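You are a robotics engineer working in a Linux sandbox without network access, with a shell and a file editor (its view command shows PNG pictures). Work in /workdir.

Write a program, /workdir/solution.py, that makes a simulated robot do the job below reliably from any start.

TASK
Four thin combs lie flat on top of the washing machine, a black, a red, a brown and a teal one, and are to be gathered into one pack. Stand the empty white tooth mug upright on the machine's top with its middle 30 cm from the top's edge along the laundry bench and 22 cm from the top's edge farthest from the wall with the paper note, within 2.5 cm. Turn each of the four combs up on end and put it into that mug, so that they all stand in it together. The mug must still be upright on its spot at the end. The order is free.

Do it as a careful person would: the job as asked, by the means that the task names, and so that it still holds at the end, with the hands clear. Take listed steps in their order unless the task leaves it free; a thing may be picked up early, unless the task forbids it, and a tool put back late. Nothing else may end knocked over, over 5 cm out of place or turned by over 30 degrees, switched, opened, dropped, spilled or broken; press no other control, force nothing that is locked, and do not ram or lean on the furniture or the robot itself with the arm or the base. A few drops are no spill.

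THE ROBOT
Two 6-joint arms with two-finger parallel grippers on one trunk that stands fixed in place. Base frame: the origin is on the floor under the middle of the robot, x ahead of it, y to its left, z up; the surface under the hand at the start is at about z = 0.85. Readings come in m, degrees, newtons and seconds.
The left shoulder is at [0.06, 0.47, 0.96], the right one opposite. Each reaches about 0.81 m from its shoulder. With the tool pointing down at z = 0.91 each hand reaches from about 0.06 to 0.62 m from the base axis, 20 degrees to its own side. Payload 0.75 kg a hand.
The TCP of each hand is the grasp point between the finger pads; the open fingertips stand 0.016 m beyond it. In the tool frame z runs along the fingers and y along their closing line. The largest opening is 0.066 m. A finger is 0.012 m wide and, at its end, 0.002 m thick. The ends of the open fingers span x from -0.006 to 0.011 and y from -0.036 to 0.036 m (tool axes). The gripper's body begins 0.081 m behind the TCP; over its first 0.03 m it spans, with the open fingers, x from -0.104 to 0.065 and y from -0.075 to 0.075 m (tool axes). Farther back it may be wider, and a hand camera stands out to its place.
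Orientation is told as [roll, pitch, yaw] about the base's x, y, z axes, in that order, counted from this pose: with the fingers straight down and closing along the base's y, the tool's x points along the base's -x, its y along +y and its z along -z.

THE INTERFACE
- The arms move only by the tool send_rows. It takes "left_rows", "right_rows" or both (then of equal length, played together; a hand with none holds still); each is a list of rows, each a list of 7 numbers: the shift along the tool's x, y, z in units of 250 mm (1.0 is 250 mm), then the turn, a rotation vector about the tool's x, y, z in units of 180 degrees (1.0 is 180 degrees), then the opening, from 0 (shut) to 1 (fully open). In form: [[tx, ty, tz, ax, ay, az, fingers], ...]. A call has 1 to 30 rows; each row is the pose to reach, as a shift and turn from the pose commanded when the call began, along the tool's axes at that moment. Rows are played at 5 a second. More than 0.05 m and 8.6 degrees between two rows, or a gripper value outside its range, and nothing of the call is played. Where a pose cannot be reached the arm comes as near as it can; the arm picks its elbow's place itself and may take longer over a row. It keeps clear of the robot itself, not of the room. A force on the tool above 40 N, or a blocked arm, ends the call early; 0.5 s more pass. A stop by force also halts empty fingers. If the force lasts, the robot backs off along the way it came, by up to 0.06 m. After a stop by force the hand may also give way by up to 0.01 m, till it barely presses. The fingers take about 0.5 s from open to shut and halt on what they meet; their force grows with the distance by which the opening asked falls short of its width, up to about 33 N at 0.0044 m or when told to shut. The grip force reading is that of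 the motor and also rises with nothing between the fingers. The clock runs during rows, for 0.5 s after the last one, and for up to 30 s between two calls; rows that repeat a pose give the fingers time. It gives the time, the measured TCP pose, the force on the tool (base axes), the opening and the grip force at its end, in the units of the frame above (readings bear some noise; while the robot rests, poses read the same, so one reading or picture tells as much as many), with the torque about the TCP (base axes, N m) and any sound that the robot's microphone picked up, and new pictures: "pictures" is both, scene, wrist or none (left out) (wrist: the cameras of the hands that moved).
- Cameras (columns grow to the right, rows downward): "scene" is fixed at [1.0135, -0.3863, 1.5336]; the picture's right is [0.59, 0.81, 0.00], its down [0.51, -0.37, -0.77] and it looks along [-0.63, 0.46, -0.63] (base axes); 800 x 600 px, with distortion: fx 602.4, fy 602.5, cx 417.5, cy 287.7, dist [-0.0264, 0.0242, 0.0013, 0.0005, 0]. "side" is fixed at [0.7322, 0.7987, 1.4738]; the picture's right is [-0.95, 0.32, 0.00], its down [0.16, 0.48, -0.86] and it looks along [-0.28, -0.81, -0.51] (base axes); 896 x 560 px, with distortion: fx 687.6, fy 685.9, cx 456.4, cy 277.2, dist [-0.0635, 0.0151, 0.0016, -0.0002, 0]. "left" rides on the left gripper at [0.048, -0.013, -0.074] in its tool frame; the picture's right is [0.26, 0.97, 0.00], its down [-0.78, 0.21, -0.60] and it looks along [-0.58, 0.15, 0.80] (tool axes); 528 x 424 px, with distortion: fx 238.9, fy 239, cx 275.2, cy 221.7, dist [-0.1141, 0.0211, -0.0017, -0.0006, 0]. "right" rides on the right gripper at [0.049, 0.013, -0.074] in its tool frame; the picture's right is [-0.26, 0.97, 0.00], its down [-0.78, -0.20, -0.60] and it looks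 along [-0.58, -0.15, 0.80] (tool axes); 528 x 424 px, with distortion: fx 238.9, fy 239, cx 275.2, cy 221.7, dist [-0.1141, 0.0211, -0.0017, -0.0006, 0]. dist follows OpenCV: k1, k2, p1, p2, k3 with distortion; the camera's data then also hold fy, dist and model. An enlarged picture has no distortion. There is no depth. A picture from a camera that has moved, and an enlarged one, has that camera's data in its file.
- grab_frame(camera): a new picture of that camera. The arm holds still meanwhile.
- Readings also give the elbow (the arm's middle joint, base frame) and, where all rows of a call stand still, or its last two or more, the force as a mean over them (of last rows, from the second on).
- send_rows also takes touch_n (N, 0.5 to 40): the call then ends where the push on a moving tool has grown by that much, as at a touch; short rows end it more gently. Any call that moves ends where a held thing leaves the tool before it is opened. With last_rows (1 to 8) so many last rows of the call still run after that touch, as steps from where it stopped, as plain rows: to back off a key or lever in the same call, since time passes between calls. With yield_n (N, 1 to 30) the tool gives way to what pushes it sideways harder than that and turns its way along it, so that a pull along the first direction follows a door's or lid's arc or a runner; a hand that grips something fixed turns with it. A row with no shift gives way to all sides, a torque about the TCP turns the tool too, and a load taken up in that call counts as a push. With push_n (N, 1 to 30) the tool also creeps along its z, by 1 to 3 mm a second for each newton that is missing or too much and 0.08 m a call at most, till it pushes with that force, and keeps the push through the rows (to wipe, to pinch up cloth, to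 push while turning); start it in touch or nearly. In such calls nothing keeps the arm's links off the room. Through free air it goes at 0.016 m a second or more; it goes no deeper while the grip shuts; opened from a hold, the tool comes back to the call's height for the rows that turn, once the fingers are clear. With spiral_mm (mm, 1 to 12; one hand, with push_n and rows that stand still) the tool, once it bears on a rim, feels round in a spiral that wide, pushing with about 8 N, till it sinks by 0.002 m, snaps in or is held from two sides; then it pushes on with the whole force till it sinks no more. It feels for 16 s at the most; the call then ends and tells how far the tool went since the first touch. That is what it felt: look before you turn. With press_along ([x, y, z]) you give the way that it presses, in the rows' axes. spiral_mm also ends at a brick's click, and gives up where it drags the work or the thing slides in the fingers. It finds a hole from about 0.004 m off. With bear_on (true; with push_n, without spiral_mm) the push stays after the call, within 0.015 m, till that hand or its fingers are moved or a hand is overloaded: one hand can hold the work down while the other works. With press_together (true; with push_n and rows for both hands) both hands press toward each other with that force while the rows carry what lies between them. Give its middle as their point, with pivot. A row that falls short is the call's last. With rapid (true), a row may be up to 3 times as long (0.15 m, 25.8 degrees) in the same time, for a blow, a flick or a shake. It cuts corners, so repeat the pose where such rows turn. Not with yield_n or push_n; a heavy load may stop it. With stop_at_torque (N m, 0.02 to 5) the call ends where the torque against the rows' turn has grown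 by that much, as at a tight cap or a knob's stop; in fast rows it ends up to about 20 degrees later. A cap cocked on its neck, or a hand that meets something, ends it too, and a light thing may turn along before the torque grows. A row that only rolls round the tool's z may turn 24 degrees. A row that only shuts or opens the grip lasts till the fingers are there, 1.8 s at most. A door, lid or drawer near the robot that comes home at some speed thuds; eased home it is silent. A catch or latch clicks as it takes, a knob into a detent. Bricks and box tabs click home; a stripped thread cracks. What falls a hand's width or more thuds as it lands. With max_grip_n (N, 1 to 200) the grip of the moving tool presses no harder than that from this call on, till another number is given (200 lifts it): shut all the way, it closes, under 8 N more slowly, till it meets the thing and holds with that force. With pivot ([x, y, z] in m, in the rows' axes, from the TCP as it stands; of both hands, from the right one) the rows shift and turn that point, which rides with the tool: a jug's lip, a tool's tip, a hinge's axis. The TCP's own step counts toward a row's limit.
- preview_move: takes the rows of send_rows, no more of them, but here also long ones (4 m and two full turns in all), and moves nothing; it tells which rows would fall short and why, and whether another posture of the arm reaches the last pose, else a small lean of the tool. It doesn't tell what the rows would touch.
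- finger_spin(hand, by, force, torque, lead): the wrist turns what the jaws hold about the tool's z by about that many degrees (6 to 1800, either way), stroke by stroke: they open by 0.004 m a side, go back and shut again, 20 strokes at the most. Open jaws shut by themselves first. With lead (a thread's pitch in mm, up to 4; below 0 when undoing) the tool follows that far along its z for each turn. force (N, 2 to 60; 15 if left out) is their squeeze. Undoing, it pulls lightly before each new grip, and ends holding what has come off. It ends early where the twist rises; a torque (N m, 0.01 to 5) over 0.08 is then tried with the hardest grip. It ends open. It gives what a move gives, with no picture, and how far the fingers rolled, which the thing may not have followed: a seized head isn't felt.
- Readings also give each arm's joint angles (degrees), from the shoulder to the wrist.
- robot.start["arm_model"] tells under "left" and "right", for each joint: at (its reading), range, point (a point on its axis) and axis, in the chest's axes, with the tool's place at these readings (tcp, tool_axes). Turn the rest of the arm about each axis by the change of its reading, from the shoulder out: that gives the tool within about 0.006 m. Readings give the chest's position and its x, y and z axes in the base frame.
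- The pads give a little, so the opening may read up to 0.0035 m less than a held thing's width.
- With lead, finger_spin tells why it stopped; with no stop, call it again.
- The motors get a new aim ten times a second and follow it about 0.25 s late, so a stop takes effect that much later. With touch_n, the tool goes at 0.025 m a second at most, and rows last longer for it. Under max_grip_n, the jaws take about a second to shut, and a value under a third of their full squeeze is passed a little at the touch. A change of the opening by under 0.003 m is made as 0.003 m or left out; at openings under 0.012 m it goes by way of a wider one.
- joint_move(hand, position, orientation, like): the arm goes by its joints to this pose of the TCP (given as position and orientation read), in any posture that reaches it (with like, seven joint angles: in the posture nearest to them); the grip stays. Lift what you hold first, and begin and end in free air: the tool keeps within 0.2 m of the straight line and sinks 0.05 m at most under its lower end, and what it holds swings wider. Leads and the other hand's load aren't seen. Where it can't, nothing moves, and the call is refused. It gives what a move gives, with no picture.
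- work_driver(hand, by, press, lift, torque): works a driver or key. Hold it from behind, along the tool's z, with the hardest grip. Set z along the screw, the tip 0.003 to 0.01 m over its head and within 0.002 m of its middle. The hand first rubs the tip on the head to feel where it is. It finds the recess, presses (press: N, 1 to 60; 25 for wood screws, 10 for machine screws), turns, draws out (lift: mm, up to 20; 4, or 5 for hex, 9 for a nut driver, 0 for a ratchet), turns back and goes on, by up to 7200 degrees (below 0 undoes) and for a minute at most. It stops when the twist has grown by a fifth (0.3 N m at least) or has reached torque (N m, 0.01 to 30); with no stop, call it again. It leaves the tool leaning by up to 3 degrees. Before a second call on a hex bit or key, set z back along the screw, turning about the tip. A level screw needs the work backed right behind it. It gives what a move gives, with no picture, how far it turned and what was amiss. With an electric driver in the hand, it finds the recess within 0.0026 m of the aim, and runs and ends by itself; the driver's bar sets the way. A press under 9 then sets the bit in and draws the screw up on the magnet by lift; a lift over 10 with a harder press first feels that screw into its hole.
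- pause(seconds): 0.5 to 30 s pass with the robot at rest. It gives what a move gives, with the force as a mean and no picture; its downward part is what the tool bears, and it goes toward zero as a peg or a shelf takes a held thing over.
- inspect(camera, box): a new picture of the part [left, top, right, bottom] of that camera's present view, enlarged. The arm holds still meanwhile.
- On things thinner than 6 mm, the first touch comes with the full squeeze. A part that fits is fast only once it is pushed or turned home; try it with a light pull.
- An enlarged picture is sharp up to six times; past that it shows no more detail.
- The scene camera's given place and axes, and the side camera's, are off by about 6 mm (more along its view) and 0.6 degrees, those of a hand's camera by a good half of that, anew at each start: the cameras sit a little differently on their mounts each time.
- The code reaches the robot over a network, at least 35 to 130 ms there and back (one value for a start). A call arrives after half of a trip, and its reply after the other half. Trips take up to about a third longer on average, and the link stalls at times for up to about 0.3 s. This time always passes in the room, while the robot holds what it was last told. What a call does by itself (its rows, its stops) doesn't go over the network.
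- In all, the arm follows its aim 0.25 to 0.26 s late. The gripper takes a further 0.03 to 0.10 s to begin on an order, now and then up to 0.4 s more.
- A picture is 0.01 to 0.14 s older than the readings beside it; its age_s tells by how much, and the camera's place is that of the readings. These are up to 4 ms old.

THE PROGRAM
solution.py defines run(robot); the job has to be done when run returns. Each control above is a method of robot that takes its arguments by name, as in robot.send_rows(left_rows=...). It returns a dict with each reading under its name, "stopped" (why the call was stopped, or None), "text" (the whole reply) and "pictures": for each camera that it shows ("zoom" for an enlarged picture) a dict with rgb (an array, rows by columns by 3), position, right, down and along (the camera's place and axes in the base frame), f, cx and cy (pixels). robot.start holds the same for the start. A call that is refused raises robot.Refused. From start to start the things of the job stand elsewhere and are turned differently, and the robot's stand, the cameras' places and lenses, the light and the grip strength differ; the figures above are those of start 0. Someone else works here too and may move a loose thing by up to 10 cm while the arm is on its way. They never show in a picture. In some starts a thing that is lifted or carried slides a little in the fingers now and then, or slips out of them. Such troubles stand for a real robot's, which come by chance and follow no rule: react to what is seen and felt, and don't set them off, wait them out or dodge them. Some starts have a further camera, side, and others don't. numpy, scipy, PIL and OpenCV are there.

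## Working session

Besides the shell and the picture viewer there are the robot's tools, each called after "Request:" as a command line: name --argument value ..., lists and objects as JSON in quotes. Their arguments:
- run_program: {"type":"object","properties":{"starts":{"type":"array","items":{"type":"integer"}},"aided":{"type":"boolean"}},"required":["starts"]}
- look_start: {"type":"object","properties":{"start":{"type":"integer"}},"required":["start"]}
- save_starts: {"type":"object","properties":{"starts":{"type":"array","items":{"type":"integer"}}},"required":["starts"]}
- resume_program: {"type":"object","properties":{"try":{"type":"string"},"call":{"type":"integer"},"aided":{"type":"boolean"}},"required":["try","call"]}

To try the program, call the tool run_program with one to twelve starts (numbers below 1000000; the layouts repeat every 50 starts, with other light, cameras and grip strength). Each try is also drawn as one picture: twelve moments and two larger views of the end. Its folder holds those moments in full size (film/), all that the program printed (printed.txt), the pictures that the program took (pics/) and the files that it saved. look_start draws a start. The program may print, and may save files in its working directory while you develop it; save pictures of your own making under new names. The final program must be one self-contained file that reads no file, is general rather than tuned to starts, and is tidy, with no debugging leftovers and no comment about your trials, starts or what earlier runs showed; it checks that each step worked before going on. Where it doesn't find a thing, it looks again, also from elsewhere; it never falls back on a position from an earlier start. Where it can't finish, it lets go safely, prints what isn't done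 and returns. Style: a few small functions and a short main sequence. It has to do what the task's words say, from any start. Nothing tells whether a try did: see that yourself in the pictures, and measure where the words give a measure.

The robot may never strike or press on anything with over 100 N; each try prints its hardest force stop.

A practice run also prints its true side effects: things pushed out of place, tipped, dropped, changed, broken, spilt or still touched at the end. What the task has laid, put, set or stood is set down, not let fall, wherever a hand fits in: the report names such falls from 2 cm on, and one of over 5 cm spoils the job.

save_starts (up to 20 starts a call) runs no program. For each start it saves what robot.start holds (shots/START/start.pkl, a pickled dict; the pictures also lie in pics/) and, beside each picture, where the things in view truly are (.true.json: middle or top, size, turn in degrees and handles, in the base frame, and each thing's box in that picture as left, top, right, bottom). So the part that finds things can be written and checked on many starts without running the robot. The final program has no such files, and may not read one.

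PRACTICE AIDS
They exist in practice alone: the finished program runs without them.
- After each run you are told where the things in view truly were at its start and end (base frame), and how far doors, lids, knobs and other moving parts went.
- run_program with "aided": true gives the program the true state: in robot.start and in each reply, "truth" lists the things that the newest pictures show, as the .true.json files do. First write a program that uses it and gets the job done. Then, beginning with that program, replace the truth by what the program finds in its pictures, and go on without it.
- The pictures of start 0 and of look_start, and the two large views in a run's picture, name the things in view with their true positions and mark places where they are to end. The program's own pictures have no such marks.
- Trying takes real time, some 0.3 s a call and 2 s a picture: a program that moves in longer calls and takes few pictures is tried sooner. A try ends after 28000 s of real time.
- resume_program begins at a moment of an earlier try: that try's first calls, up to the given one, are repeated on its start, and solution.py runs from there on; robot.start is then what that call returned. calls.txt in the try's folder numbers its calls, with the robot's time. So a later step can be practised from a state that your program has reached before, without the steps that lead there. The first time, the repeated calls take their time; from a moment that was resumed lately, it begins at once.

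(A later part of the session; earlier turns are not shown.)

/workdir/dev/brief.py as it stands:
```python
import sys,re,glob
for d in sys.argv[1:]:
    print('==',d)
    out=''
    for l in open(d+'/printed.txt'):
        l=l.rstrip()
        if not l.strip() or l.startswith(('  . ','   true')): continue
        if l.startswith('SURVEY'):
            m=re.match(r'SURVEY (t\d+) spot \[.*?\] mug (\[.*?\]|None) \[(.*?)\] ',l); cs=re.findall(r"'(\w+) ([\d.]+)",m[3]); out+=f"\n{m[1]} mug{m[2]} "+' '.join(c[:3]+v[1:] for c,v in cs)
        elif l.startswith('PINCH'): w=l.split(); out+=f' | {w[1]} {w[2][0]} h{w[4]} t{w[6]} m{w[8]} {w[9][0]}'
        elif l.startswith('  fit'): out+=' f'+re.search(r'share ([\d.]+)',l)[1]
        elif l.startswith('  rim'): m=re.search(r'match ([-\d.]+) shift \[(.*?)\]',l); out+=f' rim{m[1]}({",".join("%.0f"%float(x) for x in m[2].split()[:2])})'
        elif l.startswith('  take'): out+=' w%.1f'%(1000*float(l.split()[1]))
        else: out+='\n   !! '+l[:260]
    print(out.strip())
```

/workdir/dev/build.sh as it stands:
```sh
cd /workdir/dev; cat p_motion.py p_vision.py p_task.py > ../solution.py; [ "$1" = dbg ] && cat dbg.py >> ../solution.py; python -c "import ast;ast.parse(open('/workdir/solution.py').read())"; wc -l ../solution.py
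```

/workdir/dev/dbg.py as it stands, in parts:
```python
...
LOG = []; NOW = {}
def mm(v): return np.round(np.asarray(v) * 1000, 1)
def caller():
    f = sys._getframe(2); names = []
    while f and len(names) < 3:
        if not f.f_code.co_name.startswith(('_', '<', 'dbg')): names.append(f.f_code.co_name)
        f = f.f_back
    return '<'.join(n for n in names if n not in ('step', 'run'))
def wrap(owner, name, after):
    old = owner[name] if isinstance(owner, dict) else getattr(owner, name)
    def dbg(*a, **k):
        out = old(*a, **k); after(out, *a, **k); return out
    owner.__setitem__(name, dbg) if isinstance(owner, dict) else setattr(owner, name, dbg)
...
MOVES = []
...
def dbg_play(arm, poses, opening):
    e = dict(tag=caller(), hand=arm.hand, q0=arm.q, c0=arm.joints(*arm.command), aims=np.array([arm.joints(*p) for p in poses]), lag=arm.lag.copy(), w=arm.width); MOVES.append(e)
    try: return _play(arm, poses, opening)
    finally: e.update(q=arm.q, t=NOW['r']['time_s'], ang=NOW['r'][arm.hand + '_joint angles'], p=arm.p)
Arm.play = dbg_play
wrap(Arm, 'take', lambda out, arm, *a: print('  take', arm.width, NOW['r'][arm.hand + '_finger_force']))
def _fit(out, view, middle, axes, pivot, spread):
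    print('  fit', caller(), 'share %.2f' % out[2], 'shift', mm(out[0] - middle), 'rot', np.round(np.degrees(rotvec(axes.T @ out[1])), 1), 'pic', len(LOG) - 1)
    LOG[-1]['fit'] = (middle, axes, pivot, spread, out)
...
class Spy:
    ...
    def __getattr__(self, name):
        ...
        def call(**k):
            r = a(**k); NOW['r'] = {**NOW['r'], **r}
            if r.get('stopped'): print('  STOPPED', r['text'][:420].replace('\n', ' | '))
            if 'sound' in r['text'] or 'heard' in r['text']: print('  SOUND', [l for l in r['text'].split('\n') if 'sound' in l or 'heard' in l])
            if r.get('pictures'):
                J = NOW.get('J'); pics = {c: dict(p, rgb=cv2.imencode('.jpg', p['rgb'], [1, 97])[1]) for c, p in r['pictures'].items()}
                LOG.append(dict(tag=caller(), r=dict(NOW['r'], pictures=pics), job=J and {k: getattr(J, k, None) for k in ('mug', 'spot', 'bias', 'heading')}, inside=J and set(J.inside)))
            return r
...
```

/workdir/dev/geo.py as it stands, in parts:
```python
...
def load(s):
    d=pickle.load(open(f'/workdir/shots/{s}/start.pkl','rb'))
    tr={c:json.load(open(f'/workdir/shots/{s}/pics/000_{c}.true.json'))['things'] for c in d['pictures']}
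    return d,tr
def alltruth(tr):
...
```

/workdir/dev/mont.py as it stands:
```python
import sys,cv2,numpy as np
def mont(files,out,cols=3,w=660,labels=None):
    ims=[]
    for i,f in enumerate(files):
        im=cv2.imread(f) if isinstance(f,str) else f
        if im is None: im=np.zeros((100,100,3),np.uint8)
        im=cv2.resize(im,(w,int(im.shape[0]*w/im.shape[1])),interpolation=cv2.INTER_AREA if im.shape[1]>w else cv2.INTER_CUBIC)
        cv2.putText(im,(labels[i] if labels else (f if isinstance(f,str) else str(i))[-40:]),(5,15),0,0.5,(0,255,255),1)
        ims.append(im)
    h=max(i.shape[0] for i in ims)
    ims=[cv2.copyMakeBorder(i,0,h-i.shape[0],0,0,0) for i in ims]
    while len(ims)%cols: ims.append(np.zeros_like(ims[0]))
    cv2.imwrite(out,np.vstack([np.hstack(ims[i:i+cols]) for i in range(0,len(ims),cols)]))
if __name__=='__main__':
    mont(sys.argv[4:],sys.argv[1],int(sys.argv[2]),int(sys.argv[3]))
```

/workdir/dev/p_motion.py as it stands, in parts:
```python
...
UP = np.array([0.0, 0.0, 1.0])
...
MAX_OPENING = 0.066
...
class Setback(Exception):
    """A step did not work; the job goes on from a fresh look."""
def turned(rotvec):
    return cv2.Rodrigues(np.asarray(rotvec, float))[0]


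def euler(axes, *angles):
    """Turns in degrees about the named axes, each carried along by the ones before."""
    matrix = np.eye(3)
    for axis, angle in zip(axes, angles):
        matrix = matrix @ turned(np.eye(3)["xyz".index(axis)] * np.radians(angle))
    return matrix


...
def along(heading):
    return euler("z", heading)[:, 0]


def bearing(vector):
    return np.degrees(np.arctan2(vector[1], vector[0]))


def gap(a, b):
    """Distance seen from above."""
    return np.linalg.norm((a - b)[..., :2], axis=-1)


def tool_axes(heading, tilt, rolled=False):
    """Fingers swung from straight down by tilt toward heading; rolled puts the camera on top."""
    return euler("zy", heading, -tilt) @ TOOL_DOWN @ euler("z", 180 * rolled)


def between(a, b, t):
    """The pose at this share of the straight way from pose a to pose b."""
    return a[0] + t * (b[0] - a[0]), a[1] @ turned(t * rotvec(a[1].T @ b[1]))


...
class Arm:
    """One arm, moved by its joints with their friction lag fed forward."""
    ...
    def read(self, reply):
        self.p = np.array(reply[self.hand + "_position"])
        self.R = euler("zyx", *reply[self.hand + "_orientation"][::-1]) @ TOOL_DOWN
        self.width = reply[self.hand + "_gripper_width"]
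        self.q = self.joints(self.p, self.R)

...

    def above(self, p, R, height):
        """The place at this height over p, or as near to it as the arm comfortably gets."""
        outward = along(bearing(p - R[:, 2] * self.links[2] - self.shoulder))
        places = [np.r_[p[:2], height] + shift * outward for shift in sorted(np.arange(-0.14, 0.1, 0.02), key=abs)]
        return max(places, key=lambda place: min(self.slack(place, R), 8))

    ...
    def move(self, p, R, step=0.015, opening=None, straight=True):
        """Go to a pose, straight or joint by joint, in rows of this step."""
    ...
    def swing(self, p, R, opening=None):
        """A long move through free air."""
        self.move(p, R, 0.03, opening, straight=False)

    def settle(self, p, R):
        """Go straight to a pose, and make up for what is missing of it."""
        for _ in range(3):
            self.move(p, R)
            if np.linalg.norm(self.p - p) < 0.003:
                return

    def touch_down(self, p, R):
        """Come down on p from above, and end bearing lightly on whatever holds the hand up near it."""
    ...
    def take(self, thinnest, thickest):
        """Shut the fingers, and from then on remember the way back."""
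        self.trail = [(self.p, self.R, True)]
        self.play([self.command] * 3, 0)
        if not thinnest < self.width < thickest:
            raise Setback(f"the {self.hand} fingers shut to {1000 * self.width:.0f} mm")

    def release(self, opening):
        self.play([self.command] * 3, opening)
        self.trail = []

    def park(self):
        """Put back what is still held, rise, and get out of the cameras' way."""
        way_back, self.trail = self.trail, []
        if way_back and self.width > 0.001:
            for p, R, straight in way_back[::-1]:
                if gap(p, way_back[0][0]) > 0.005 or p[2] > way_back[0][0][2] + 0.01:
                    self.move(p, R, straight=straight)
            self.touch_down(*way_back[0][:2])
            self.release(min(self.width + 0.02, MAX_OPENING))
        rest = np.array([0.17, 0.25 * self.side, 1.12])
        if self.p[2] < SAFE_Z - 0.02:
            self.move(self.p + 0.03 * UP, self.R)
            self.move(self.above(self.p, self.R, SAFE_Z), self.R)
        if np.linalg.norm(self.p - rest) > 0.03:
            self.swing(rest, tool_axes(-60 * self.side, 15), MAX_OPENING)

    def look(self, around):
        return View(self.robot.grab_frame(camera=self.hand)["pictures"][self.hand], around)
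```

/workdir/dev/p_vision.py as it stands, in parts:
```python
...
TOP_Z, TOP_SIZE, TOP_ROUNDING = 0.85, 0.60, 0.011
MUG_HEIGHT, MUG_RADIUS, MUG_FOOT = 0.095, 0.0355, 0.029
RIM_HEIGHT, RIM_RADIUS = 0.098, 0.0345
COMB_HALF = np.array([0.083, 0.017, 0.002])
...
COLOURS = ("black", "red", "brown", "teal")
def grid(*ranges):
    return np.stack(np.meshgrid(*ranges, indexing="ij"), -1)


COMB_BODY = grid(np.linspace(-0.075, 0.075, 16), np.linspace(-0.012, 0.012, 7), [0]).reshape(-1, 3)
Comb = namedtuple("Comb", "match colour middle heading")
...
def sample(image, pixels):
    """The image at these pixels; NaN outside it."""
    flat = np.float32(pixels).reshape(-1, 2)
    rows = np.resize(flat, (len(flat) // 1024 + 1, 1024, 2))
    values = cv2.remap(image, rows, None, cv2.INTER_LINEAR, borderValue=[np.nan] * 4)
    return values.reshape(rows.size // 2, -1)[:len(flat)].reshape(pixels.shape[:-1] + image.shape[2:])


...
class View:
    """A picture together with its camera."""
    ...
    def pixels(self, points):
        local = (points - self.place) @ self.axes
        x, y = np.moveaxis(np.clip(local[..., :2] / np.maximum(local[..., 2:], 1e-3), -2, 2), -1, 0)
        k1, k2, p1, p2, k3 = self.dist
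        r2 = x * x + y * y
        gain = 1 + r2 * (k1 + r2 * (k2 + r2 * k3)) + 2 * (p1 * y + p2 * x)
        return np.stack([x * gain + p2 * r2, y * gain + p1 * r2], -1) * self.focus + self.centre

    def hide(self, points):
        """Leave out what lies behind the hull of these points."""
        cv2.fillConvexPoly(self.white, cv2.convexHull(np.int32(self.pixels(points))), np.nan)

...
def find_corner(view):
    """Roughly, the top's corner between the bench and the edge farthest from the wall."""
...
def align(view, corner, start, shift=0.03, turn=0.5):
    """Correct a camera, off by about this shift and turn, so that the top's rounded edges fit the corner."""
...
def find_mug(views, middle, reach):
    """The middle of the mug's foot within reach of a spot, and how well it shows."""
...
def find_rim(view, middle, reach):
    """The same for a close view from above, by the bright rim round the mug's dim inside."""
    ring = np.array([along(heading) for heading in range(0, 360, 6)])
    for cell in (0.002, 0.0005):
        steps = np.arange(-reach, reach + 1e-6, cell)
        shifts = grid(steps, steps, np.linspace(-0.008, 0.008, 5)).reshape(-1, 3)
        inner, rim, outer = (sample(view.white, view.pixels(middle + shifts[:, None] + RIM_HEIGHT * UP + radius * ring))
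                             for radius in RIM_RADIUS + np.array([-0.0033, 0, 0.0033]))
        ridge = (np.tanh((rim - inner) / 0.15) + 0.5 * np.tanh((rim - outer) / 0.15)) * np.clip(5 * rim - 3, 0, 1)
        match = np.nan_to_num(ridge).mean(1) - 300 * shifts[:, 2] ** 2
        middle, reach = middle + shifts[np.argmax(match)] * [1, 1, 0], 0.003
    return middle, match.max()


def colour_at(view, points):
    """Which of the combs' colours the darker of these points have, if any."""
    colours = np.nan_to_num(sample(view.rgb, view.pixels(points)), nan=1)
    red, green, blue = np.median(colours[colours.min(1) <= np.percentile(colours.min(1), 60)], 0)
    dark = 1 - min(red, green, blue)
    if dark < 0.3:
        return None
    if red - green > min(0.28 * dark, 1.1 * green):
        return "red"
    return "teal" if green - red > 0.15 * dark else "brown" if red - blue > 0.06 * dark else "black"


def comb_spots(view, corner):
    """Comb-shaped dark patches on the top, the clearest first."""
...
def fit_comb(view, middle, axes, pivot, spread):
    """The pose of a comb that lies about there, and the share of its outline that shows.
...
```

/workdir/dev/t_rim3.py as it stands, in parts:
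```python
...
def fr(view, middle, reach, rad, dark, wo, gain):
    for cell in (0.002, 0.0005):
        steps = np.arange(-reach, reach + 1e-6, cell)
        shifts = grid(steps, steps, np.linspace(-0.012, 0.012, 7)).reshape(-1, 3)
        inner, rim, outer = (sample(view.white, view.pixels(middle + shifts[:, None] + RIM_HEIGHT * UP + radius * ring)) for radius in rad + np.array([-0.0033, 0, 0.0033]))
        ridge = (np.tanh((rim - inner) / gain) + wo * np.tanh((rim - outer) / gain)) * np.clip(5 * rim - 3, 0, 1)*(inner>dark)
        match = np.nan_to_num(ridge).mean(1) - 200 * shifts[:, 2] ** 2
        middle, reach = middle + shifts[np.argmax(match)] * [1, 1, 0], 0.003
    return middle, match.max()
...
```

```bash
cd /workdir/dev; python - <<'E'
s=open('p_vision.py').read()
s=s.replace("RIM_HEIGHT, RIM_RADIUS = 0.098, 0.0345","RIM_HEIGHT = 0.098").replace("RIM_RADIUS","MUG_RADIUS")
s=s.replace("np.linspace(-0.008, 0.008, 5)","np.linspace(-0.012, 0.012, 7)").replace("- 300 * shifts","- 200 * shifts")
s=s.replace('''def colour_at(view, points):''','''def colour_at(view, points, darkness=0.3):''').replace("    if dark < 0.3:\n","    if dark < darkness:\n")
s+='''

def bare_beside(view, middle, axes, at):
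    """The width of bare top, up to 2 cm, to the left and to the right of a lying comb at this point of its length."""
    across = COMB_HALF[1] + np.arange(0.003, 0.0195, 0.001)
    strips = [grid(at + np.linspace(-0.01, 0.01, 11), side * across, [-COMB_HALF[2]])[:, :, 0] for side in (1, -1)]
    bare = (sample(view.white, view.pixels(middle + strips @ axes.T)) > 0.5).all(1)
    return 0.003 + 0.001 * bare.cumprod(1).sum(1)
'''
open('p_vision.py','w').write(s)
E
cat > p_task.py <<'E'


# ---------------------------------------------------------------- planning

SPOT = np.array([0.22, -0.30, 0.0])
FINGERTIP = np.array([0.006, 0.0, 0.016])
PINCH_AT, PINCH_OPENING, LIFT = 0.055, 0.052, 0.035
OVER_RIM, OVER_FLOOR, LEAN = RIM_HEIGHT + 0.022, 0.013, 7
HAND = np.vstack([grid(*box).reshape(-1, 3) for box in (
    ([0], [-0.028, 0.028], [0.016]),
    ([-0.015, 0.015], [-0.05, 0.05], [-0.03]),
    ([-0.035, 0.035], [-0.075, -0.035, 0, 0.035, 0.075], [-0.07, -0.11]),
    ([-0.104, -0.07, 0.075], [-0.03, 0, 0.03], [-0.06, -0.12]),
    ([-0.035, 0.035], [-0.035, 0.035], [-0.15, -0.2]))])
PACK = grid([0], np.linspace(-0.012, 0.012, 9), np.linspace(0.09, 0.165, 31)).reshape(-1, 3) @ euler("y", 15).T
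Plan = namedtuple("Plan", "merit comb arm heading tilt direct")


def pinch_pose(middle, axes, tilt):
    """The pose with the fingertips down on both sides of a comb's near end."""
    R = axes @ tool_axes(0, tilt)
    return middle - axes @ [PINCH_AT, 0, COMB_HALF[2]] - R @ FINGERTIP, R


def held_pose(tilt):
    """The middle and axes, in the tool's frame, of a comb that was pinched at this tilt."""
    p, R = pinch_pose(np.zeros(3), np.eye(3), tilt)
    return -p @ R, R.T


def upright_pose(held, tip, heading, lean):
    """The pose that has a held comb standing on this tip, its top leaning toward the heading."""
    middle, axes = held
    R = euler("zyx", heading, 90 + lean, 180) @ axes.T
    return tip - R @ (middle + axes[:, 0] * COMB_HALF[0]), R


def body(comb):
    return comb.middle + COMB_BODY @ euler("z", comb.heading).T


class Scene:
    """What is known of the things on the top, and the ways for the arms to get at them.

    One arm, the filler, stands all the combs in the mug along one heading, so that they form a pack."""

    def __init__(self, robot):
        self.robot = robot
        self.arms = [Arm(robot, "left"), Arm(robot, "right")]
        self.corner = self.spot = self.mug = self.filler = self.heading = self.bias = None
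        self.combs, self.inside, self.filled, self.tried = [], set(), 0, []

    def pack(self):
        return self.mug + PACK @ euler("z", self.heading).T

    def clearance(self, points):
        """How far these points stay from the mug, the combs in it and the things along the wall."""
        posts = [(self.mug, RIM_HEIGHT)] + [(self.mug + 0.03 * along(self.heading), 0.17)] * bool(self.filled)
        gaps = [np.maximum(gap(points, foot) - MUG_RADIUS, points[:, 2] - TOP_Z - height) for foot, height in posts]
        return np.min(gaps + [np.maximum(self.corner[0] + 0.38 - points[:, 0], points[:, 2] - 1.05)])

    def ease(self, arm, poses, shape=HAND):
        """How easily an arm goes straight through these poses; below zero it can't, or meets something."""
        slack = min(arm.slack(*pose) for pose in poses)
        if slack < 0:
            return slack
        way = [between(a, b, t) for a, b in zip(poses, poses[1:]) for t in np.linspace(0, 1, 5)]
        room = self.clearance(np.vstack([p + shape @ R.T for p, R in way]))
        return min(min(arm.slack(*pose) for pose in way), 500 * (room - 0.005), 20)

    def pinch_ease(self, arm, middle, heading, tilt):
        p, R = pinch_pose(middle, euler("z", heading), tilt)
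        hover, lifted = p - 0.09 * R[:, 2], p + LIFT * UP
        if arm.slack(p, R) < 0:
            return -1
        return self.ease(arm, [(place, R) for place in (arm.above(hover, R), hover, p, lifted, arm.above(lifted, R))])

    def times_tried(self, comb, heading):
        return sum(plan.comb.colour == comb.colour and gap(plan.comb.middle, comb.middle) < 0.015
                   and along(plan.heading) @ along(heading) > 0 for plan in self.tried)

    def plans(self, combs):
        """The ways to pick up one of these combs, the best first; direct where it can go on into the mug."""
        plans = []
        for comb, arm, turn, tilt in product(combs, self.arms, (0, 180), range(15, 56, 5)):
            heading = comb.heading + turn
            ease = self.pinch_ease(arm, comb.middle, heading, tilt)
            direct = arm is self.filler and all(
                arm.slack(*upright_pose(held_pose(tilt), self.mug + height * UP, self.heading, lean)) > 4
                for height, lean in ((OVER_RIM, 0), (OVER_FLOOR, LEAN)))
            merit = ease + 12 * direct - 0.3 * abs(tilt - 28) - 10 * self.times_tried(comb, heading)
            if ease > 0:
                plans.append(Plan(merit, comb, arm, heading, tilt, direct))
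        return sorted(plans, key=lambda plan: -plan.merit)

    def free_places(self, plan):
        """Places where the plan's arm can lay its comb and the filler takes it with ease, the best first."""
        others = np.vstack([body(comb) for comb in self.combs if comb is not plan.comb] + [self.spot, self.mug])
        places = []
        for x, y, heading in product(np.arange(-0.17, 0.07, 0.03), np.arange(-0.15, 0.16, 0.03), range(-120, 121, 30)):
            middle = self.spot + [x, y, COMB_HALF[2]]
            points = middle + COMB_BODY @ euler("z", heading).T
            if (points[:, 0].min() > self.corner[0] + 0.02 and gap(points[:, None], others).min() > 0.035
                    and gap(points, self.spot).min() > 0.06):
                taking = max(self.pinch_ease(self.filler, middle, h, 30) for h in (heading, heading + 180))
                ease = min(taking, self.pinch_ease(plan.arm, middle, heading, plan.tilt))
                places += [(ease - 20 * abs(x + 0.12) - 20 * abs(y), middle, heading)] * int(ease > 2)
        return sorted(places, key=lambda place: -place[0])

    def relay_route(self, plan):
        """A way, low if there is one, from the pinch to just above a free place."""
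        arm, (middle, axes) = plan.arm, held_pose(plan.tilt)
        shape = np.vstack([HAND, middle + 1.2 * COMB_BODY @ axes.T])
        start, R = pinch_pose(plan.comb.middle + LIFT * UP, euler("z", plan.heading), plan.tilt)
        routes = []
        for _, middle, heading in self.free_places(plan)[:8]:
            end, turn = pinch_pose(middle + LIFT * UP, euler("z", heading), plan.tilt)
            for back in (0, 0.04, 0.08, 0.12):
                bend = start - back * along(plan.heading)
                routes += [[(bend, R), (end, turn)], [(bend, R), (bend, turn), (end, turn)]]
            routes.append([(arm.above(start, R), R), (arm.above(end, turn), turn), (end, turn)])
        routes.sort(key=lambda route: route[0][0][2] > start[2] + 0.01)
        for least in (8, 3, 0):
            for route in routes:
                if self.ease(arm, [(start, R)] + route, shape) > least:
                    return route

    def rim_grip(self):
        """An arm, its axes and the side of the mug for pinching the mug's wall, clear of any combs in it."""
        grips = []
        for arm, heading, tilt, side in product(self.arms, range(-90, 91, 15), (35, 45, 55), (90, -90)):
            wall, R = along(heading + side), tool_axes(heading, tilt, rolled=True)
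            slack = min(arm.slack(foot + MUG_RADIUS * wall + (RIM_HEIGHT + rise) * UP, R)
                        for foot in (self.mug, self.spot) for rise in (0, 0.04))
            if slack > 0 and not (self.filled and wall @ along(self.heading) > -0.4):
                grips.append((min(slack, 25) - 0.3 * abs(tilt - 45), arm, R, wall))
        if not grips:
            raise Setback("the mug is out of reach")
        return max(grips, key=lambda grip: grip[0])[1:]


# ---------------------------------------------------------------- the job

MUG_OPENING = 0.034
ROUGH = np.r_[0.012, 0.012, 0.005, np.radians([3, 3, 4])]
CLOSE = np.r_[0.005, 0.005, 0.005, np.radians([4, 4, 4])]


class Job(Scene):
    """The steps of the job. Each one ends with its hand empty, or raises a Setback."""

    def park(self):
        for arm in sorted(self.arms, key=lambda arm: arm.p[0], reverse=True):
            arm.park()

    def room_views(self):
        """The fixed cameras' views, fitted to the top's edges."""
        names = [name for name in ("scene", "side") if name in self.robot.start["pictures"]]
        views = [View(self.robot.grab_frame(camera=name)["pictures"][name]) for name in names]
        corners = [find_corner(view) for view in views]
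        self.corner = np.mean(corners, 0)
        self.spot = self.corner + SPOT
        for view, corner in zip(views, corners):
            align(view, self.corner, corner)
        if self.filler is None:
            self.filler = min(self.arms, key=lambda arm: gap(arm.shoulder, self.spot))
            self.heading = bearing(self.spot - self.filler.shoulder) + 15 * self.filler.side
        return views

    def hand_view(self, arm):
        """A view of the top from above its near edge."""
        R = tool_axes(np.random.uniform(-35, -5) * arm.side, 10)
        arm.swing(arm.above(self.spot + [-0.2, 0.16 * arm.side, 0], R, 1.14), R)
        view = arm.look(self.spot)
        align(view, self.corner, self.corner, 0.006, 2.5)
        arm.park()
        return view

    def find_things(self, groups):
        """Find the mug and the lying combs in these groups of views; whether nothing is missing."""
        foot, match = max((find_mug(views, self.spot, 0.26) for views in groups), key=lambda found: found[1])
        self.mug = foot if match > 0.58 else None
        if self.mug is None:
            return False
        spots = []
        for view in sum(groups, []):
            if self.filled:
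                view.hide(self.pack())
            spots += comb_spots(view, self.corner)
        lying = {comb.colour: comb for comb in sorted(spots, key=lambda comb: comb.match)
                 if comb.colour and comb.match > (0.82 if comb.colour in self.inside else 0.66)}
        self.combs, self.inside = list(lying.values()), self.inside - set(lying)
        return len(self.combs) + len(self.inside) == len(COLOURS)

    def survey(self):
        """Look with the fixed cameras and, where they miss something, with the hands too."""
        groups = [self.room_views()]
        if not self.find_things(groups) and not self.find_things(groups + [[self.hand_view(a)] for a in self.arms]):
            if self.mug is None:
                raise Setback("the mug is not seen standing on the top")
            if self.filled:
                self.look_into_mug()
                self.park()

    def sight_mug(self, view, foot, reach, least):
        seen, match = find_rim(view, foot, reach)
        if match < least or abs(seen - foot).max() > reach:
            raise Setback("the mug is not where it was seen")
        return seen

    def move_mug(self):
        """Carry the mug to its spot by its wall; the pinch swings its foot a little toward that side."""
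        arm, R, wall = self.rim_grip()
        grip = 0.033 * wall + (RIM_HEIGHT - 0.001) * UP - 0.007 * R[:, 2]
        arm.swing(arm.above(self.mug + grip - 0.11 * R[:, 2], R), R, MUG_OPENING)
        foot = self.sight_mug(arm.look(self.spot), self.mug, 0.035, 0.45)
        arm.settle(foot + grip + 0.035 * UP, R)
        foot = self.sight_mug(arm.look(self.spot), foot, 0.012, 0.35)
        arm.move(foot + grip, R, 0.01)
        arm.take(0.001, 0.015)
        end = arm.p + self.spot - self.mug - 0.005 * wall
        arm.move(arm.p + 0.02 * UP, R, 0.01)
        arm.move(end + 0.02 * UP, R)
        arm.touch_down(end, R)
        arm.release(MUG_OPENING)
        arm.move(arm.p + 0.04 * UP, R)

    def look_into_mug(self):
        """See where the filler finds the mug from its place over it, and which comb stands foremost in it."""
        arm = self.filler
        p, R = upright_pose(held_pose(30), self.mug + OVER_RIM * UP, self.heading, 0)
        arm.swing(p - 0.02 * along(self.heading), R, MAX_OPENING)
        view = arm.look(self.spot)
        self.bias = self.sight_mug(view, self.mug, 0.035, 0.45) - self.mug
        self.note_foremost(view)

    def note_foremost(self, view):
        self.inside |= {colour_at(view, self.pack() + self.bias, 0.7)} & set(COLOURS)

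    def pinch(self, plan):
        """Take a lying comb by its long edges, and lift it a little."""
        arm, middle, axes = plan.arm, plan.comb.middle, euler("z", plan.heading)
        first_time = not self.times_tried(plan.comb, plan.heading)
        self.tried.append(plan)
        p, R = pinch_pose(middle, axes, plan.tilt)
        arm.swing(arm.above(p - 0.09 * R[:, 2], R), R, PINCH_OPENING)
        for back, spread in ((0.09, ROUGH), (0.04, CLOSE)):
            arm.move(p - back * R[:, 2], R)
            view, expected = arm.look(self.spot), middle
            middle, axes, share = fit_comb(view, middle, axes, arm.p, spread)
            if share < (0.8 if first_time else 0.6) or gap(middle, expected) > 3 * spread[0] or axes[2, 2] < 0.98:
                raise Setback(f"the {plan.comb.colour} comb is not where it was seen")
            bare = bare_beside(view, middle, axes, -PINCH_AT)
            p, R = pinch_pose(middle, axes, plan.tilt)
            level = turned(np.cross(axes[:, 2], UP))
            middle, p = (arm.p + level @ (place - arm.p) for place in (middle, p))
        if bare.min() < 0.007 and first_time:
            raise Setback(f"there is no room for a finger beside the {plan.comb.colour} comb")
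        left, right = np.maximum(bare / 2 - 0.001, 0.003)
        p = p + axes[:, 1] * (left - right) / 2
        arm.move(p + 0.022 * UP, R, opening=2 * COMB_HALF[1] + left + right)
        arm.touch_down(p, R)
        arm.take(0.028, 0.037)
        arm.move(arm.p + LIFT * UP, R)

    def relay(self, plan, route):
        """Lay a comb down where the filler gets it."""
        self.pinch(plan)
        arm = plan.arm
        planned, pinched = pinch_pose(plan.comb.middle, euler("z", plan.heading), plan.tilt), arm.trail[0]
        rise, skew = (pinched[0] - planned[0]) * UP, planned[1].T @ pinched[1]
        for p, R in route:
            arm.move(p + rise, R @ skew, 0.025)
        arm.touch_down(p + rise - LIFT * UP, R @ skew)
        arm.release(PINCH_OPENING)

    def turn_up(self, arm, held):
        """Turn the held comb up on end short of the mug, and see how it sits in the fingers."""
        places = [self.mug + euler("z", self.heading) @ [-back, aside, OVER_RIM]
                  for back, aside in ((0.11, 0), (0.11, 0.05), (0.11, -0.05), (0.16, 0))]
        p, R = upright_pose(held, places[0], self.heading, 0)
        arm.move(arm.above(arm.p, arm.R), arm.R, 0.03)
        arm.swing(p, R @ euler("z", 180))
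        for tip in places:
            arm.swing(*upright_pose(held, tip, self.heading, 0))
            middle, axes, share = fit_comb(arm.look(self.spot), arm.p + arm.R @ held[0], arm.R @ held[1],
                                           arm.p + arm.R @ FINGERTIP, CLOSE)
            if share > 0.75:
                return (middle - arm.p) @ arm.R, arm.R.T @ axes
        raise Setback("the comb is not seen clearly in the fingers")

    def stand_comb(self, plan):
        """Pick up a comb and stand it in the mug, leaning away from the hand on those before it."""
        self.pinch(plan)
        arm, ahead = plan.arm, along(self.heading)
        held = self.turn_up(arm, held_pose(plan.tilt))
        foot, aim = self.mug + self.bias, -(0.004 + 0.003 * min(self.filled, 3)) * ahead
        arm.settle(*upright_pose(held, foot + aim + OVER_RIM * UP, self.heading, 0))
        view = arm.look(self.spot)
        view.hide(arm.p + (held[0] + COMB_BODY * [1.15, 1.6, 1] @ held[1].T) @ arm.R.T)
        foot = self.sight_mug(view, foot, 0.012, 0.28)
        self.filled += 1
        for share in (0.1, 0.55, 1):
            height = OVER_RIM + share * (OVER_FLOOR - OVER_RIM)
            arm.move(*upright_pose(held, foot + aim + height * UP, self.heading, share * LEAN), 0.01)
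        arm.release(0.046)
        arm.move(arm.p - 0.05 * ahead + 0.04 * UP, arm.R)
        self.note_foremost(arm.look(self.spot))
        if plan.comb.colour not in self.inside:
            raise Setback(f"the {plan.comb.colour} comb is not seen in the mug")

    def mug_placed(self):
        return self.mug is not None and gap(self.mug, self.spot) < (0.016 if self.bias is not None else 0.01)

    def undone(self):
        combs = [f"the {colour} comb is not in the mug" for colour in COLOURS if colour not in self.inside]
        return ["the mug is not on its spot"] * (not self.mug_placed()) + combs

    def step(self):
        """Do the next thing that is due: clear the spot, place the mug, or deal with one comb."""
        placed = self.mug_placed()
        in_way = [comb for comb in self.combs if gap(body(comb), self.spot).min() < 0.042]
        if not placed and not in_way:
            return self.move_mug()
        if placed and self.bias is None:
            self.look_into_mug()
            self.park()
        for plan in self.plans(self.combs if placed else in_way)[:12]:
            if plan.direct and placed:
                return self.stand_comb(plan)
            route = self.relay_route(plan)
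            if route:
                return self.relay(plan, route)
        raise Setback("no comb is found that an arm gets at")


def run(robot):
    job, setbacks = Job(robot), 0
    for rounds_left in range(30, -1, -1):
        try:
            job.park()
            job.survey()
            if not job.undone() or not rounds_left or setbacks > 10:
                break
            job.step()
        except (Setback, robot.Refused) as why:
            print(f"Looking again, as {why}.")
            setbacks += 1
            if setbacks > 12:
                break
    print("Not done: " + "; ".join(job.undone()) if job.undone() else "The four combs stand in the mug on its spot.")
E
sed -i 's/    def above(self, p, R, height):/    def above(self, p, R, height=SAFE_Z):/; s/self.above(self.p, self.R, SAFE_Z)/self.above(self.p, self.R)/' p_motion.py
cat > t_plan.py <<'E'
from lib import *
class Rb: pass
def job_for(s):
    d,tr=geo.load(s); top,cs,m=geo.alltruth(tr); C=np.array(top['top'])+[-0.34,0.19,0]
    rb=Rb(); rb.start=d; J=Job(rb); J.corner=C; J.spot=J.mug=C+SPOT
    J.filler=min(J.arms,key=lambda a:gap(a.shoulder,J.spot)); J.heading=bearing(J.spot-J.filler.shoulder)+15*J.filler.side
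    J.combs=[Comb(1,n,np.array(c['centre']),c['yaw']) for n,c in zip(('teal','brown','red','black'),cs)]
    return J
def shove(J,c,rng):
    for k in range(100):
        n=c._replace(middle=c.middle+rng.uniform(0.04,0.10)*along(rng.uniform(0,360))); b=body(n)
        oth=np.vstack([body(o) for o in J.combs if o is not c]+[J.corner+[0.2+x,-0.54,0] for x in np.linspace(-.07,.07,8)])
        if gap(b[:,None],oth).min()>0.015 and gap(b,J.mug).min()>0.045 and b[:,0].min()>J.corner[0]+0.01 and b[:,0].max()<J.corner[0]+0.36 and J.corner[1]-0.59<b[:,1].min() and b[:,1].max()<J.corner[1]-0.01: return n
    return c
def play(J,rng=None,seen=None):
    out=''; victim=rng and COLOURS[rng.integers(4)]
    for it in range(12):
        if not J.combs: return True,out
        for p in J.plans(J.combs)[:12]:
            if p.comb.colour==victim:
                n=shove(J,p.comb,rng); J.combs=[n if x is p.comb else x for x in J.combs]; victim=None; out+=f' *{n.colour}{(n.middle-J.spot)[:2].round(2)}{n.heading}'; break
            if p.direct:
                if seen is not None: seen.append((J.filled,p,None))
                J.combs=[c for c in J.combs if c is not p.comb]; J.filled+=1; out+=f' {p.comb.colour}{p.tilt}({p.merit:.0f})'; break
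            r=J.relay_route(p)
            if r:
                if seen is not None: seen.append((J.filled,p,r))
                e,R=r[-1]; m,ax=held_pose(p.tilt); c=Comb(1,p.comb.colour,np.r_[(e+R@m)[:2],0.852],bearing(R@ax[:,0]))
                J.combs=[c if x is p.comb else x for x in J.combs]; out+=f' {p.arm.hand[0]}{"^" if r[0][0][2]>1 else ">"}{p.comb.colour}{p.tilt}({p.merit:.0f})[{(c.middle-J.spot)[0]:.2f},{(c.middle-J.spot)[1]:.2f},{c.heading:.0f}]'; break
        else: return False,out+' STUCK '+str([(c.colour,len(J.plans([c]))) for c in J.combs])
    return False,out
if __name__=='__main__':
    seed=int(sys.argv[1]); T=[]; low=[]
    for s in range(50):
        t=time.time(); J=job_for(s); ok,out=play(J,np.random.default_rng(seed*50+s) if seed else None); T.append(time.time()-t)
        if not ok or '^' in out: print(s,J.filler.hand[0],out,flush=True)
    print('time',np.percentile(T,[50,100]))
E
export OMP_NUM_THREADS=1 OPENBLAS_NUM_THREADS=1; (python t_plan.py 0 > /tmp/p0.txt 2>&1 &  python t_plan.py 1 > /tmp/p1.txt 2>&1; wait); cat /tmp/p0.txt; echo; cat /tmp/p1.txt
```

```text
26 l  black30(31) r>teal30(19)[-0.17,-0.03,90] teal30(31) red40(18) r^brown55(12)[-0.14,0.00,90] brown30(31)
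45 l  red30(31) black25(31) brown50(23) r^teal35(15)[-0.14,0.00,90] teal30(31)
time [3.903 5.504]

14 l  red30(31) black30(31) r>teal30(19)[-0.14,0.00,90] teal30(31) *brown[ 0.  -0.1]18.0 r^brown40(16)[-0.14,-0.00,90] brown30(31)
45 l  *red[-0.13  0.18]5.0 red30(31) black25(31) brown50(23) r^teal35(15)[-0.14,0.00,90] teal30(31)
48 r  teal30(31) brown30(31) *red[0.03 0.13]-173.0 l>black30(19)[-0.14,0.00,-90] black30(31) l^red55(8)[-0.14,-0.00,-90] red30(31)
time [4.074 5.393]
```

```bash
cd /workdir/dev; python - <<'E'
s=open('dbg.py').read()
s=s.replace("def _fit(out","""def _td(out, arm, p, R): print('  touch', caller(), 'at %+.1f' % (1000 * (arm.p[2] - p[2])), 'side', mm(arm.p - p)[:2], 'z', [round(1000 * (e['p'][2] - p[2]), 1) for e in MOVES[-12:] if 'touch_down' in e['tag']], 'Fz', [e['F'] for e in MOVES[-3:]])
wrap(Arm, 'touch_down', _td)
wrap(globals(), 'bare_beside', lambda out, *a: out.min() < 0.019 and print('  bare', mm(out), 'pic', len(LOG) - 1))
def _fit(out""")
s=s.replace("p=arm.p)\nArm.play","p=arm.p, F=NOW['r'][arm.hand + '_ft_force'][2])\nArm.play")
s=s.replace("inside=J and set(J.inside)","inside=J and set(J.inside), filled=J and J.filled")
open('dbg.py','w').write(s)
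s=open('brief.py').read()
s=s.replace("        elif l.startswith('  take')","        elif l.startswith('  touch'): out+=' z'+l.split()[3]\n        elif l.startswith('  bare'): out+=' '+l[2:l.index(']')+1]\n        elif l.startswith('  take')")
open('brief.py','w').write(s)
E
sh build.sh dbg
```

```text
879 ../solution.py
```

Request:
run_program --starts '[3,7,8,9,11,12,26,28]' --aided true

```text
start 3: the program ran to its end; ended at 780 s after 486 calls; force stops 0; side effects: none; picture: runs/011_start3/film.png
truly, at the start (base frame, m): tooth mug middle [0.41, -0.049, 0.899], turned 154.0 degrees; washing machine top top [0.65, 0.06, 0.85], turned -90.0 degrees; comb middle [0.458, -0.226, 0.852], turned 0.0 degrees; comb middle [0.422, -0.15, 0.852], turned 0.0 degrees; comb middle [0.475, 0.072, 0.852], turned 147.0 degrees; comb middle [0.473, 0.166, 0.852], turned 177.0 degrees; wristwatch middle [0.455, -0.287, 0.855], turned 170.0 degrees
truly, at the end (base frame, m): tooth mug middle [0.538, -0.049, 0.899], turned 38.0 degrees; washing machine top top [0.65, 0.06, 0.85], turned -90.0 degrees; comb middle [0.553, -0.042, 0.934], turned -149.0 degrees; comb middle [0.556, -0.039, 0.934], turned -149.0 degrees; comb middle [0.539, -0.036, 0.935], turned -124.0 degrees; comb middle [0.548, -0.044, 0.934], turned -149.0 degrees; wristwatch middle [0.455, -0.287, 0.855], turned 170.0 degrees; cleaning cloth middle [0.387, 0.458, 0.851], its own corners [[0.271, 0.567, 0.851], [0.277, 0.349, 0.851], [0.497, 0.354, 0.851], [0.491, 0.572, 0.851]], 100% lying open

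start 7: the program ran to its end; ended at 730 s after 454 calls; force stops 0; side effects: none; picture: runs/011_start7/film.png
truly, at the start (base frame, m): tooth mug middle [0.45, -0.039, 0.899], turned 108.0 degrees; washing machine top top [0.65, 0.06, 0.85], turned -90.0 degrees; comb middle [0.55, -0.224, 0.852], turned 3.0 degrees; comb middle [0.521, -0.15, 0.852], turned 0.0 degrees; comb middle [0.543, 0.087, 0.852], turned 157.0 degrees; comb middle [0.505, 0.196, 0.852], turned 161.0 degrees; wristwatch middle [0.554, -0.287, 0.855], turned 170.0 degrees
truly, at the end (base frame, m): tooth mug middle [0.537, -0.042, 0.899], turned 77.0 degrees; washing machine top top [0.65, 0.06, 0.85], turned -90.0 degrees; comb middle [0.555, -0.031, 0.934], turned -145.0 degrees; comb middle [0.551, -0.033, 0.934], turned -145.0 degrees; comb middle [0.55, -0.047, 0.935], turned -171.0 degrees; comb middle [0.547, -0.037, 0.934], turned 35.0 degrees; cleaning cloth middle [0.387, 0.458, 0.851], its own corners [[0.271, 0.567, 0.851], [0.277, 0.349, 0.851], [0.497, 0.354, 0.851], [0.491, 0.572, 0.851]], 100% lying open

start 8: the program ran to its end; ended at 452 s after 279 calls; force stops 0; side effects: none; picture: runs/011_start8/film.png
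truly, at the start (base frame, m): tooth mug middle [0.382, 0.012, 0.899], turned -150.0 degrees; washing machine top top [0.65, 0.11, 0.85], turned -90.0 degrees; comb middle [0.402, -0.17, 0.852], turned 0.0 degrees; comb middle [0.432, -0.1, 0.852], turned 177.0 degrees; comb middle [0.451, 0.147, 0.852], turned 1.0 degrees; comb middle [0.52, 0.262, 0.852], turned 157.0 degrees; wristwatch middle [0.435, -0.237, 0.855], turned 170.0 degrees; washing machine soap drawer middle [0.427, -0.158, 0.742], slid to 0.0 (shut 0.0, open 0.2)
truly, at the end (base frame, m): tooth mug middle [0.537, 0.006, 0.899], turned -154.0 degrees; washing machine top top [0.65, 0.11, 0.85], turned -90.0 degrees; comb middle [0.552, 0.015, 0.934], turned -151.0 degrees; comb middle [0.556, 0.018, 0.934], turned 29.0 degrees; comb middle [0.548, 0.013, 0.934], turned 29.0 degrees; comb middle [0.544, 0.01, 0.934], turned -151.0 degrees; wristwatch middle [0.435, -0.237, 0.855], turned 170.0 degrees; cleaning cloth middle [0.387, 0.508, 0.851], its own corners [[0.271, 0.617, 0.851], [0.277, 0.399, 0.851], [0.497, 0.404, 0.851], [0.491, 0.622, 0.851]], 100% lying open
truly, parts that move: washing machine soap drawer slides from 0 (shut) to 200 (open) mm: 0 at the start, 0 to 0 on the way, 0 at the end; washing machine program dial turns from 0 (shut) to 315 (open) degrees: -0 at the start, -0 to -0 on the way, -0 at the end

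start 9: the program ran to its end; ended at 534 s after 341 calls; force stops 0; side effects: none; picture: runs/011_start9/film.png
truly, at the start (base frame, m): tooth mug middle [0.458, -0.002, 0.899], turned 138.0 degrees; washing machine top top [0.65, 0.11, 0.85], turned -90.0 degrees; comb middle [0.491, -0.17, 0.852], turned 0.0 degrees; comb middle [0.453, -0.101, 0.852], turned 9.0 degrees; comb middle [0.536, 0.119, 0.852], turned 160.0 degrees; comb middle [0.546, 0.227, 0.852], turned -12.0 degrees; wristwatch middle [0.524, -0.237, 0.855], turned 170.0 degrees
truly, at the end (base frame, m): tooth mug middle [0.531, -0.006, 0.899], turned 147.0 degrees; washing machine top top [0.65, 0.11, 0.85], turned -90.0 degrees; comb middle [0.538, -0.008, 0.934], turned -26.0 degrees; comb middle [0.542, -0.011, 0.934], turned -28.0 degrees; comb middle [0.546, -0.014, 0.934], turned -28.0 degrees; comb middle [0.551, -0.015, 0.934], turned 152.0 degrees; cleaning cloth middle [0.387, 0.508, 0.851], its own corners [[0.271, 0.617, 0.851], [0.277, 0.399, 0.851], [0.497, 0.404, 0.851], [0.491, 0.622, 0.851]], 100% lying open; wristwatch middle [0.524, -0.237, 0.855], turned 170.0 degrees

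start 11: the program ran to its end; ended at 393 s after 253 calls; force stops 0; side effects: none; picture: runs/011_start11/film.png
truly, at the start (base frame, m): tooth mug middle [0.408, -0.014, 0.899], turned 114.0 degrees; washing machine top top [0.7, 0.11, 0.85], turned -90.0 degrees; comb middle [0.572, -0.168, 0.852], turned -167.0 degrees; comb middle [0.452, -0.1, 0.852], turned 0.0 degrees; comb middle [0.452, 0.15, 0.852], turned 0.0 degrees; comb middle [0.505, 0.262, 0.852], turned -162.0 degrees; wristwatch middle [0.485, -0.237, 0.855], turned 170.0 degrees; washing machine soap drawer middle [0.477, -0.158, 0.742], slid to 0.0 (shut 0.0, open 0.2)
truly, at the end (base frame, m): tooth mug middle [0.586, -0.002, 0.899], turned 118.0 degrees; washing machine top top [0.7, 0.11, 0.85], turned -90.0 degrees; comb middle [0.605, 0.007, 0.935], turned 27.0 degrees; comb middle [0.601, 0.005, 0.935], turned -153.0 degrees; comb middle [0.592, 0.002, 0.935], turned 27.0 degrees; comb middle [0.596, 0.004, 0.935], turned -153.0 degrees; wristwatch middle [0.485, -0.237, 0.855], turned 170.0 degrees
truly, parts that move: washing machine soap drawer slides from 0 (shut) to 200 (open) mm: 0 at the start, 0 to 0 on the way, 0 at the end

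start 12: the program ran to its end; ended at 417 s after 265 calls; force stops 0; side effects: none; picture: runs/011_start12/film.png
truly, at the start (base frame, m): tooth mug middle [0.347, -0.016, 0.899], turned -136.0 degrees; washing machine top top [0.65, 0.11, 0.85], turned -90.0 degrees; comb middle [0.45, -0.199, 0.852], turned 0.0 degrees; comb middle [0.45, -0.129, 0.852], turned 0.0 degrees; comb middle [0.428, 0.152, 0.852], turned -177.0 degrees; comb middle [0.448, 0.273, 0.852], turned 170.0 degrees; wristwatch middle [0.483, -0.266, 0.855], turned 170.0 degrees; washing machine soap drawer middle [0.427, -0.158, 0.742], slid to 0.0 (shut 0.0, open 0.2)
truly, at the end (base frame, m): tooth mug middle [0.533, 0.0, 0.899], turned -114.0 degrees; washing machine top top [0.65, 0.11, 0.85], turned -90.0 degrees; comb middle [0.538, -0.005, 0.934], turned -40.0 degrees; comb middle [0.543, -0.006, 0.934], turned -35.0 degrees; comb middle [0.551, -0.011, 0.934], turned -35.0 degrees; comb middle [0.547, -0.008, 0.934], turned -35.0 degrees; wristwatch middle [0.483, -0.266, 0.855], turned 170.0 degrees; cleaning cloth middle [0.387, 0.508, 0.851], its own corners [[0.271, 0.617, 0.851], [0.277, 0.399, 0.851], [0.497, 0.404, 0.851], [0.491, 0.622, 0.851]], 100% lying open
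truly, parts that move: washing machine soap drawer slides from 0 (shut) to 200 (open) mm: 0 at the start, 0 to 0 on the way, 0 at the end; washing machine program dial turns from 0 (shut) to 315 (open) degrees: -0 at the start, -0 to -0 on the way, -0 at the end

start 26: the program ran to its end; ended at 449 s after 271 calls; force stops 0; side effects: none; picture: runs/011_start26/film.png
truly, at the start (base frame, m): tooth mug middle [0.457, 0.051, 0.899], turned 169.0 degrees; washing machine top top [0.7, 0.16, 0.85], turned -90.0 degrees; comb middle [0.497, -0.128, 0.852], turned -2.0 degrees; comb middle [0.569, -0.027, 0.852], turned -177.0 degrees; comb middle [0.583, 0.141, 0.852], turned -169.0 degrees; comb middle [0.574, 0.241, 0.852], turned -162.0 degrees; wristwatch middle [0.572, -0.187, 0.855], turned 170.0 degrees
truly, at the end (base frame, m): tooth mug middle [0.592, 0.047, 0.899], turned 175.0 degrees; washing machine top top [0.7, 0.16, 0.85], turned -90.0 degrees; comb middle [0.602, 0.041, 0.934], turned -26.0 degrees; comb middle [0.598, 0.044, 0.934], turned 154.0 degrees; comb middle [0.606, 0.038, 0.934], turned -26.0 degrees; comb middle [0.611, 0.037, 0.934], turned -26.0 degrees

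start 28: the program ran to its end; ended at 359 s after 216 calls; force stops 0; side effects: none; picture: runs/011_start28/film.png
truly, at the start (base frame, m): tooth mug middle [0.419, 0.0, 0.899], turned -90.0 degrees; washing machine top top [0.65, 0.11, 0.85], turned -90.0 degrees; comb middle [0.506, -0.18, 0.852], turned 5.0 degrees; comb middle [0.493, -0.092, 0.852], turned 11.0 degrees; comb middle [0.448, 0.135, 0.852], turned -19.0 degrees; comb middle [0.515, 0.267, 0.852], turned 11.0 degrees; wristwatch middle [0.512, -0.237, 0.855], turned 170.0 degrees
truly, at the end (base frame, m): tooth mug middle [0.537, -0.003, 0.899], turned -90.0 degrees; washing machine top top [0.65, 0.11, 0.85], turned -90.0 degrees; comb middle [0.547, -0.008, 0.934], turned -25.0 degrees; comb middle [0.543, -0.006, 0.934], turned -24.0 degrees; comb middle [0.552, -0.011, 0.934], turned 155.0 degrees; comb middle [0.556, -0.012, 0.934], turned 155.0 degrees; cleaning cloth middle [0.387, 0.508, 0.851], its own corners [[0.271, 0.617, 0.851], [0.277, 0.399, 0.851], [0.497, 0.404, 0.851], [0.491, 0.622, 0.851]], 100% lying open; wristwatch middle [0.512, -0.237, 0.855], turned 170.0 degrees
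```

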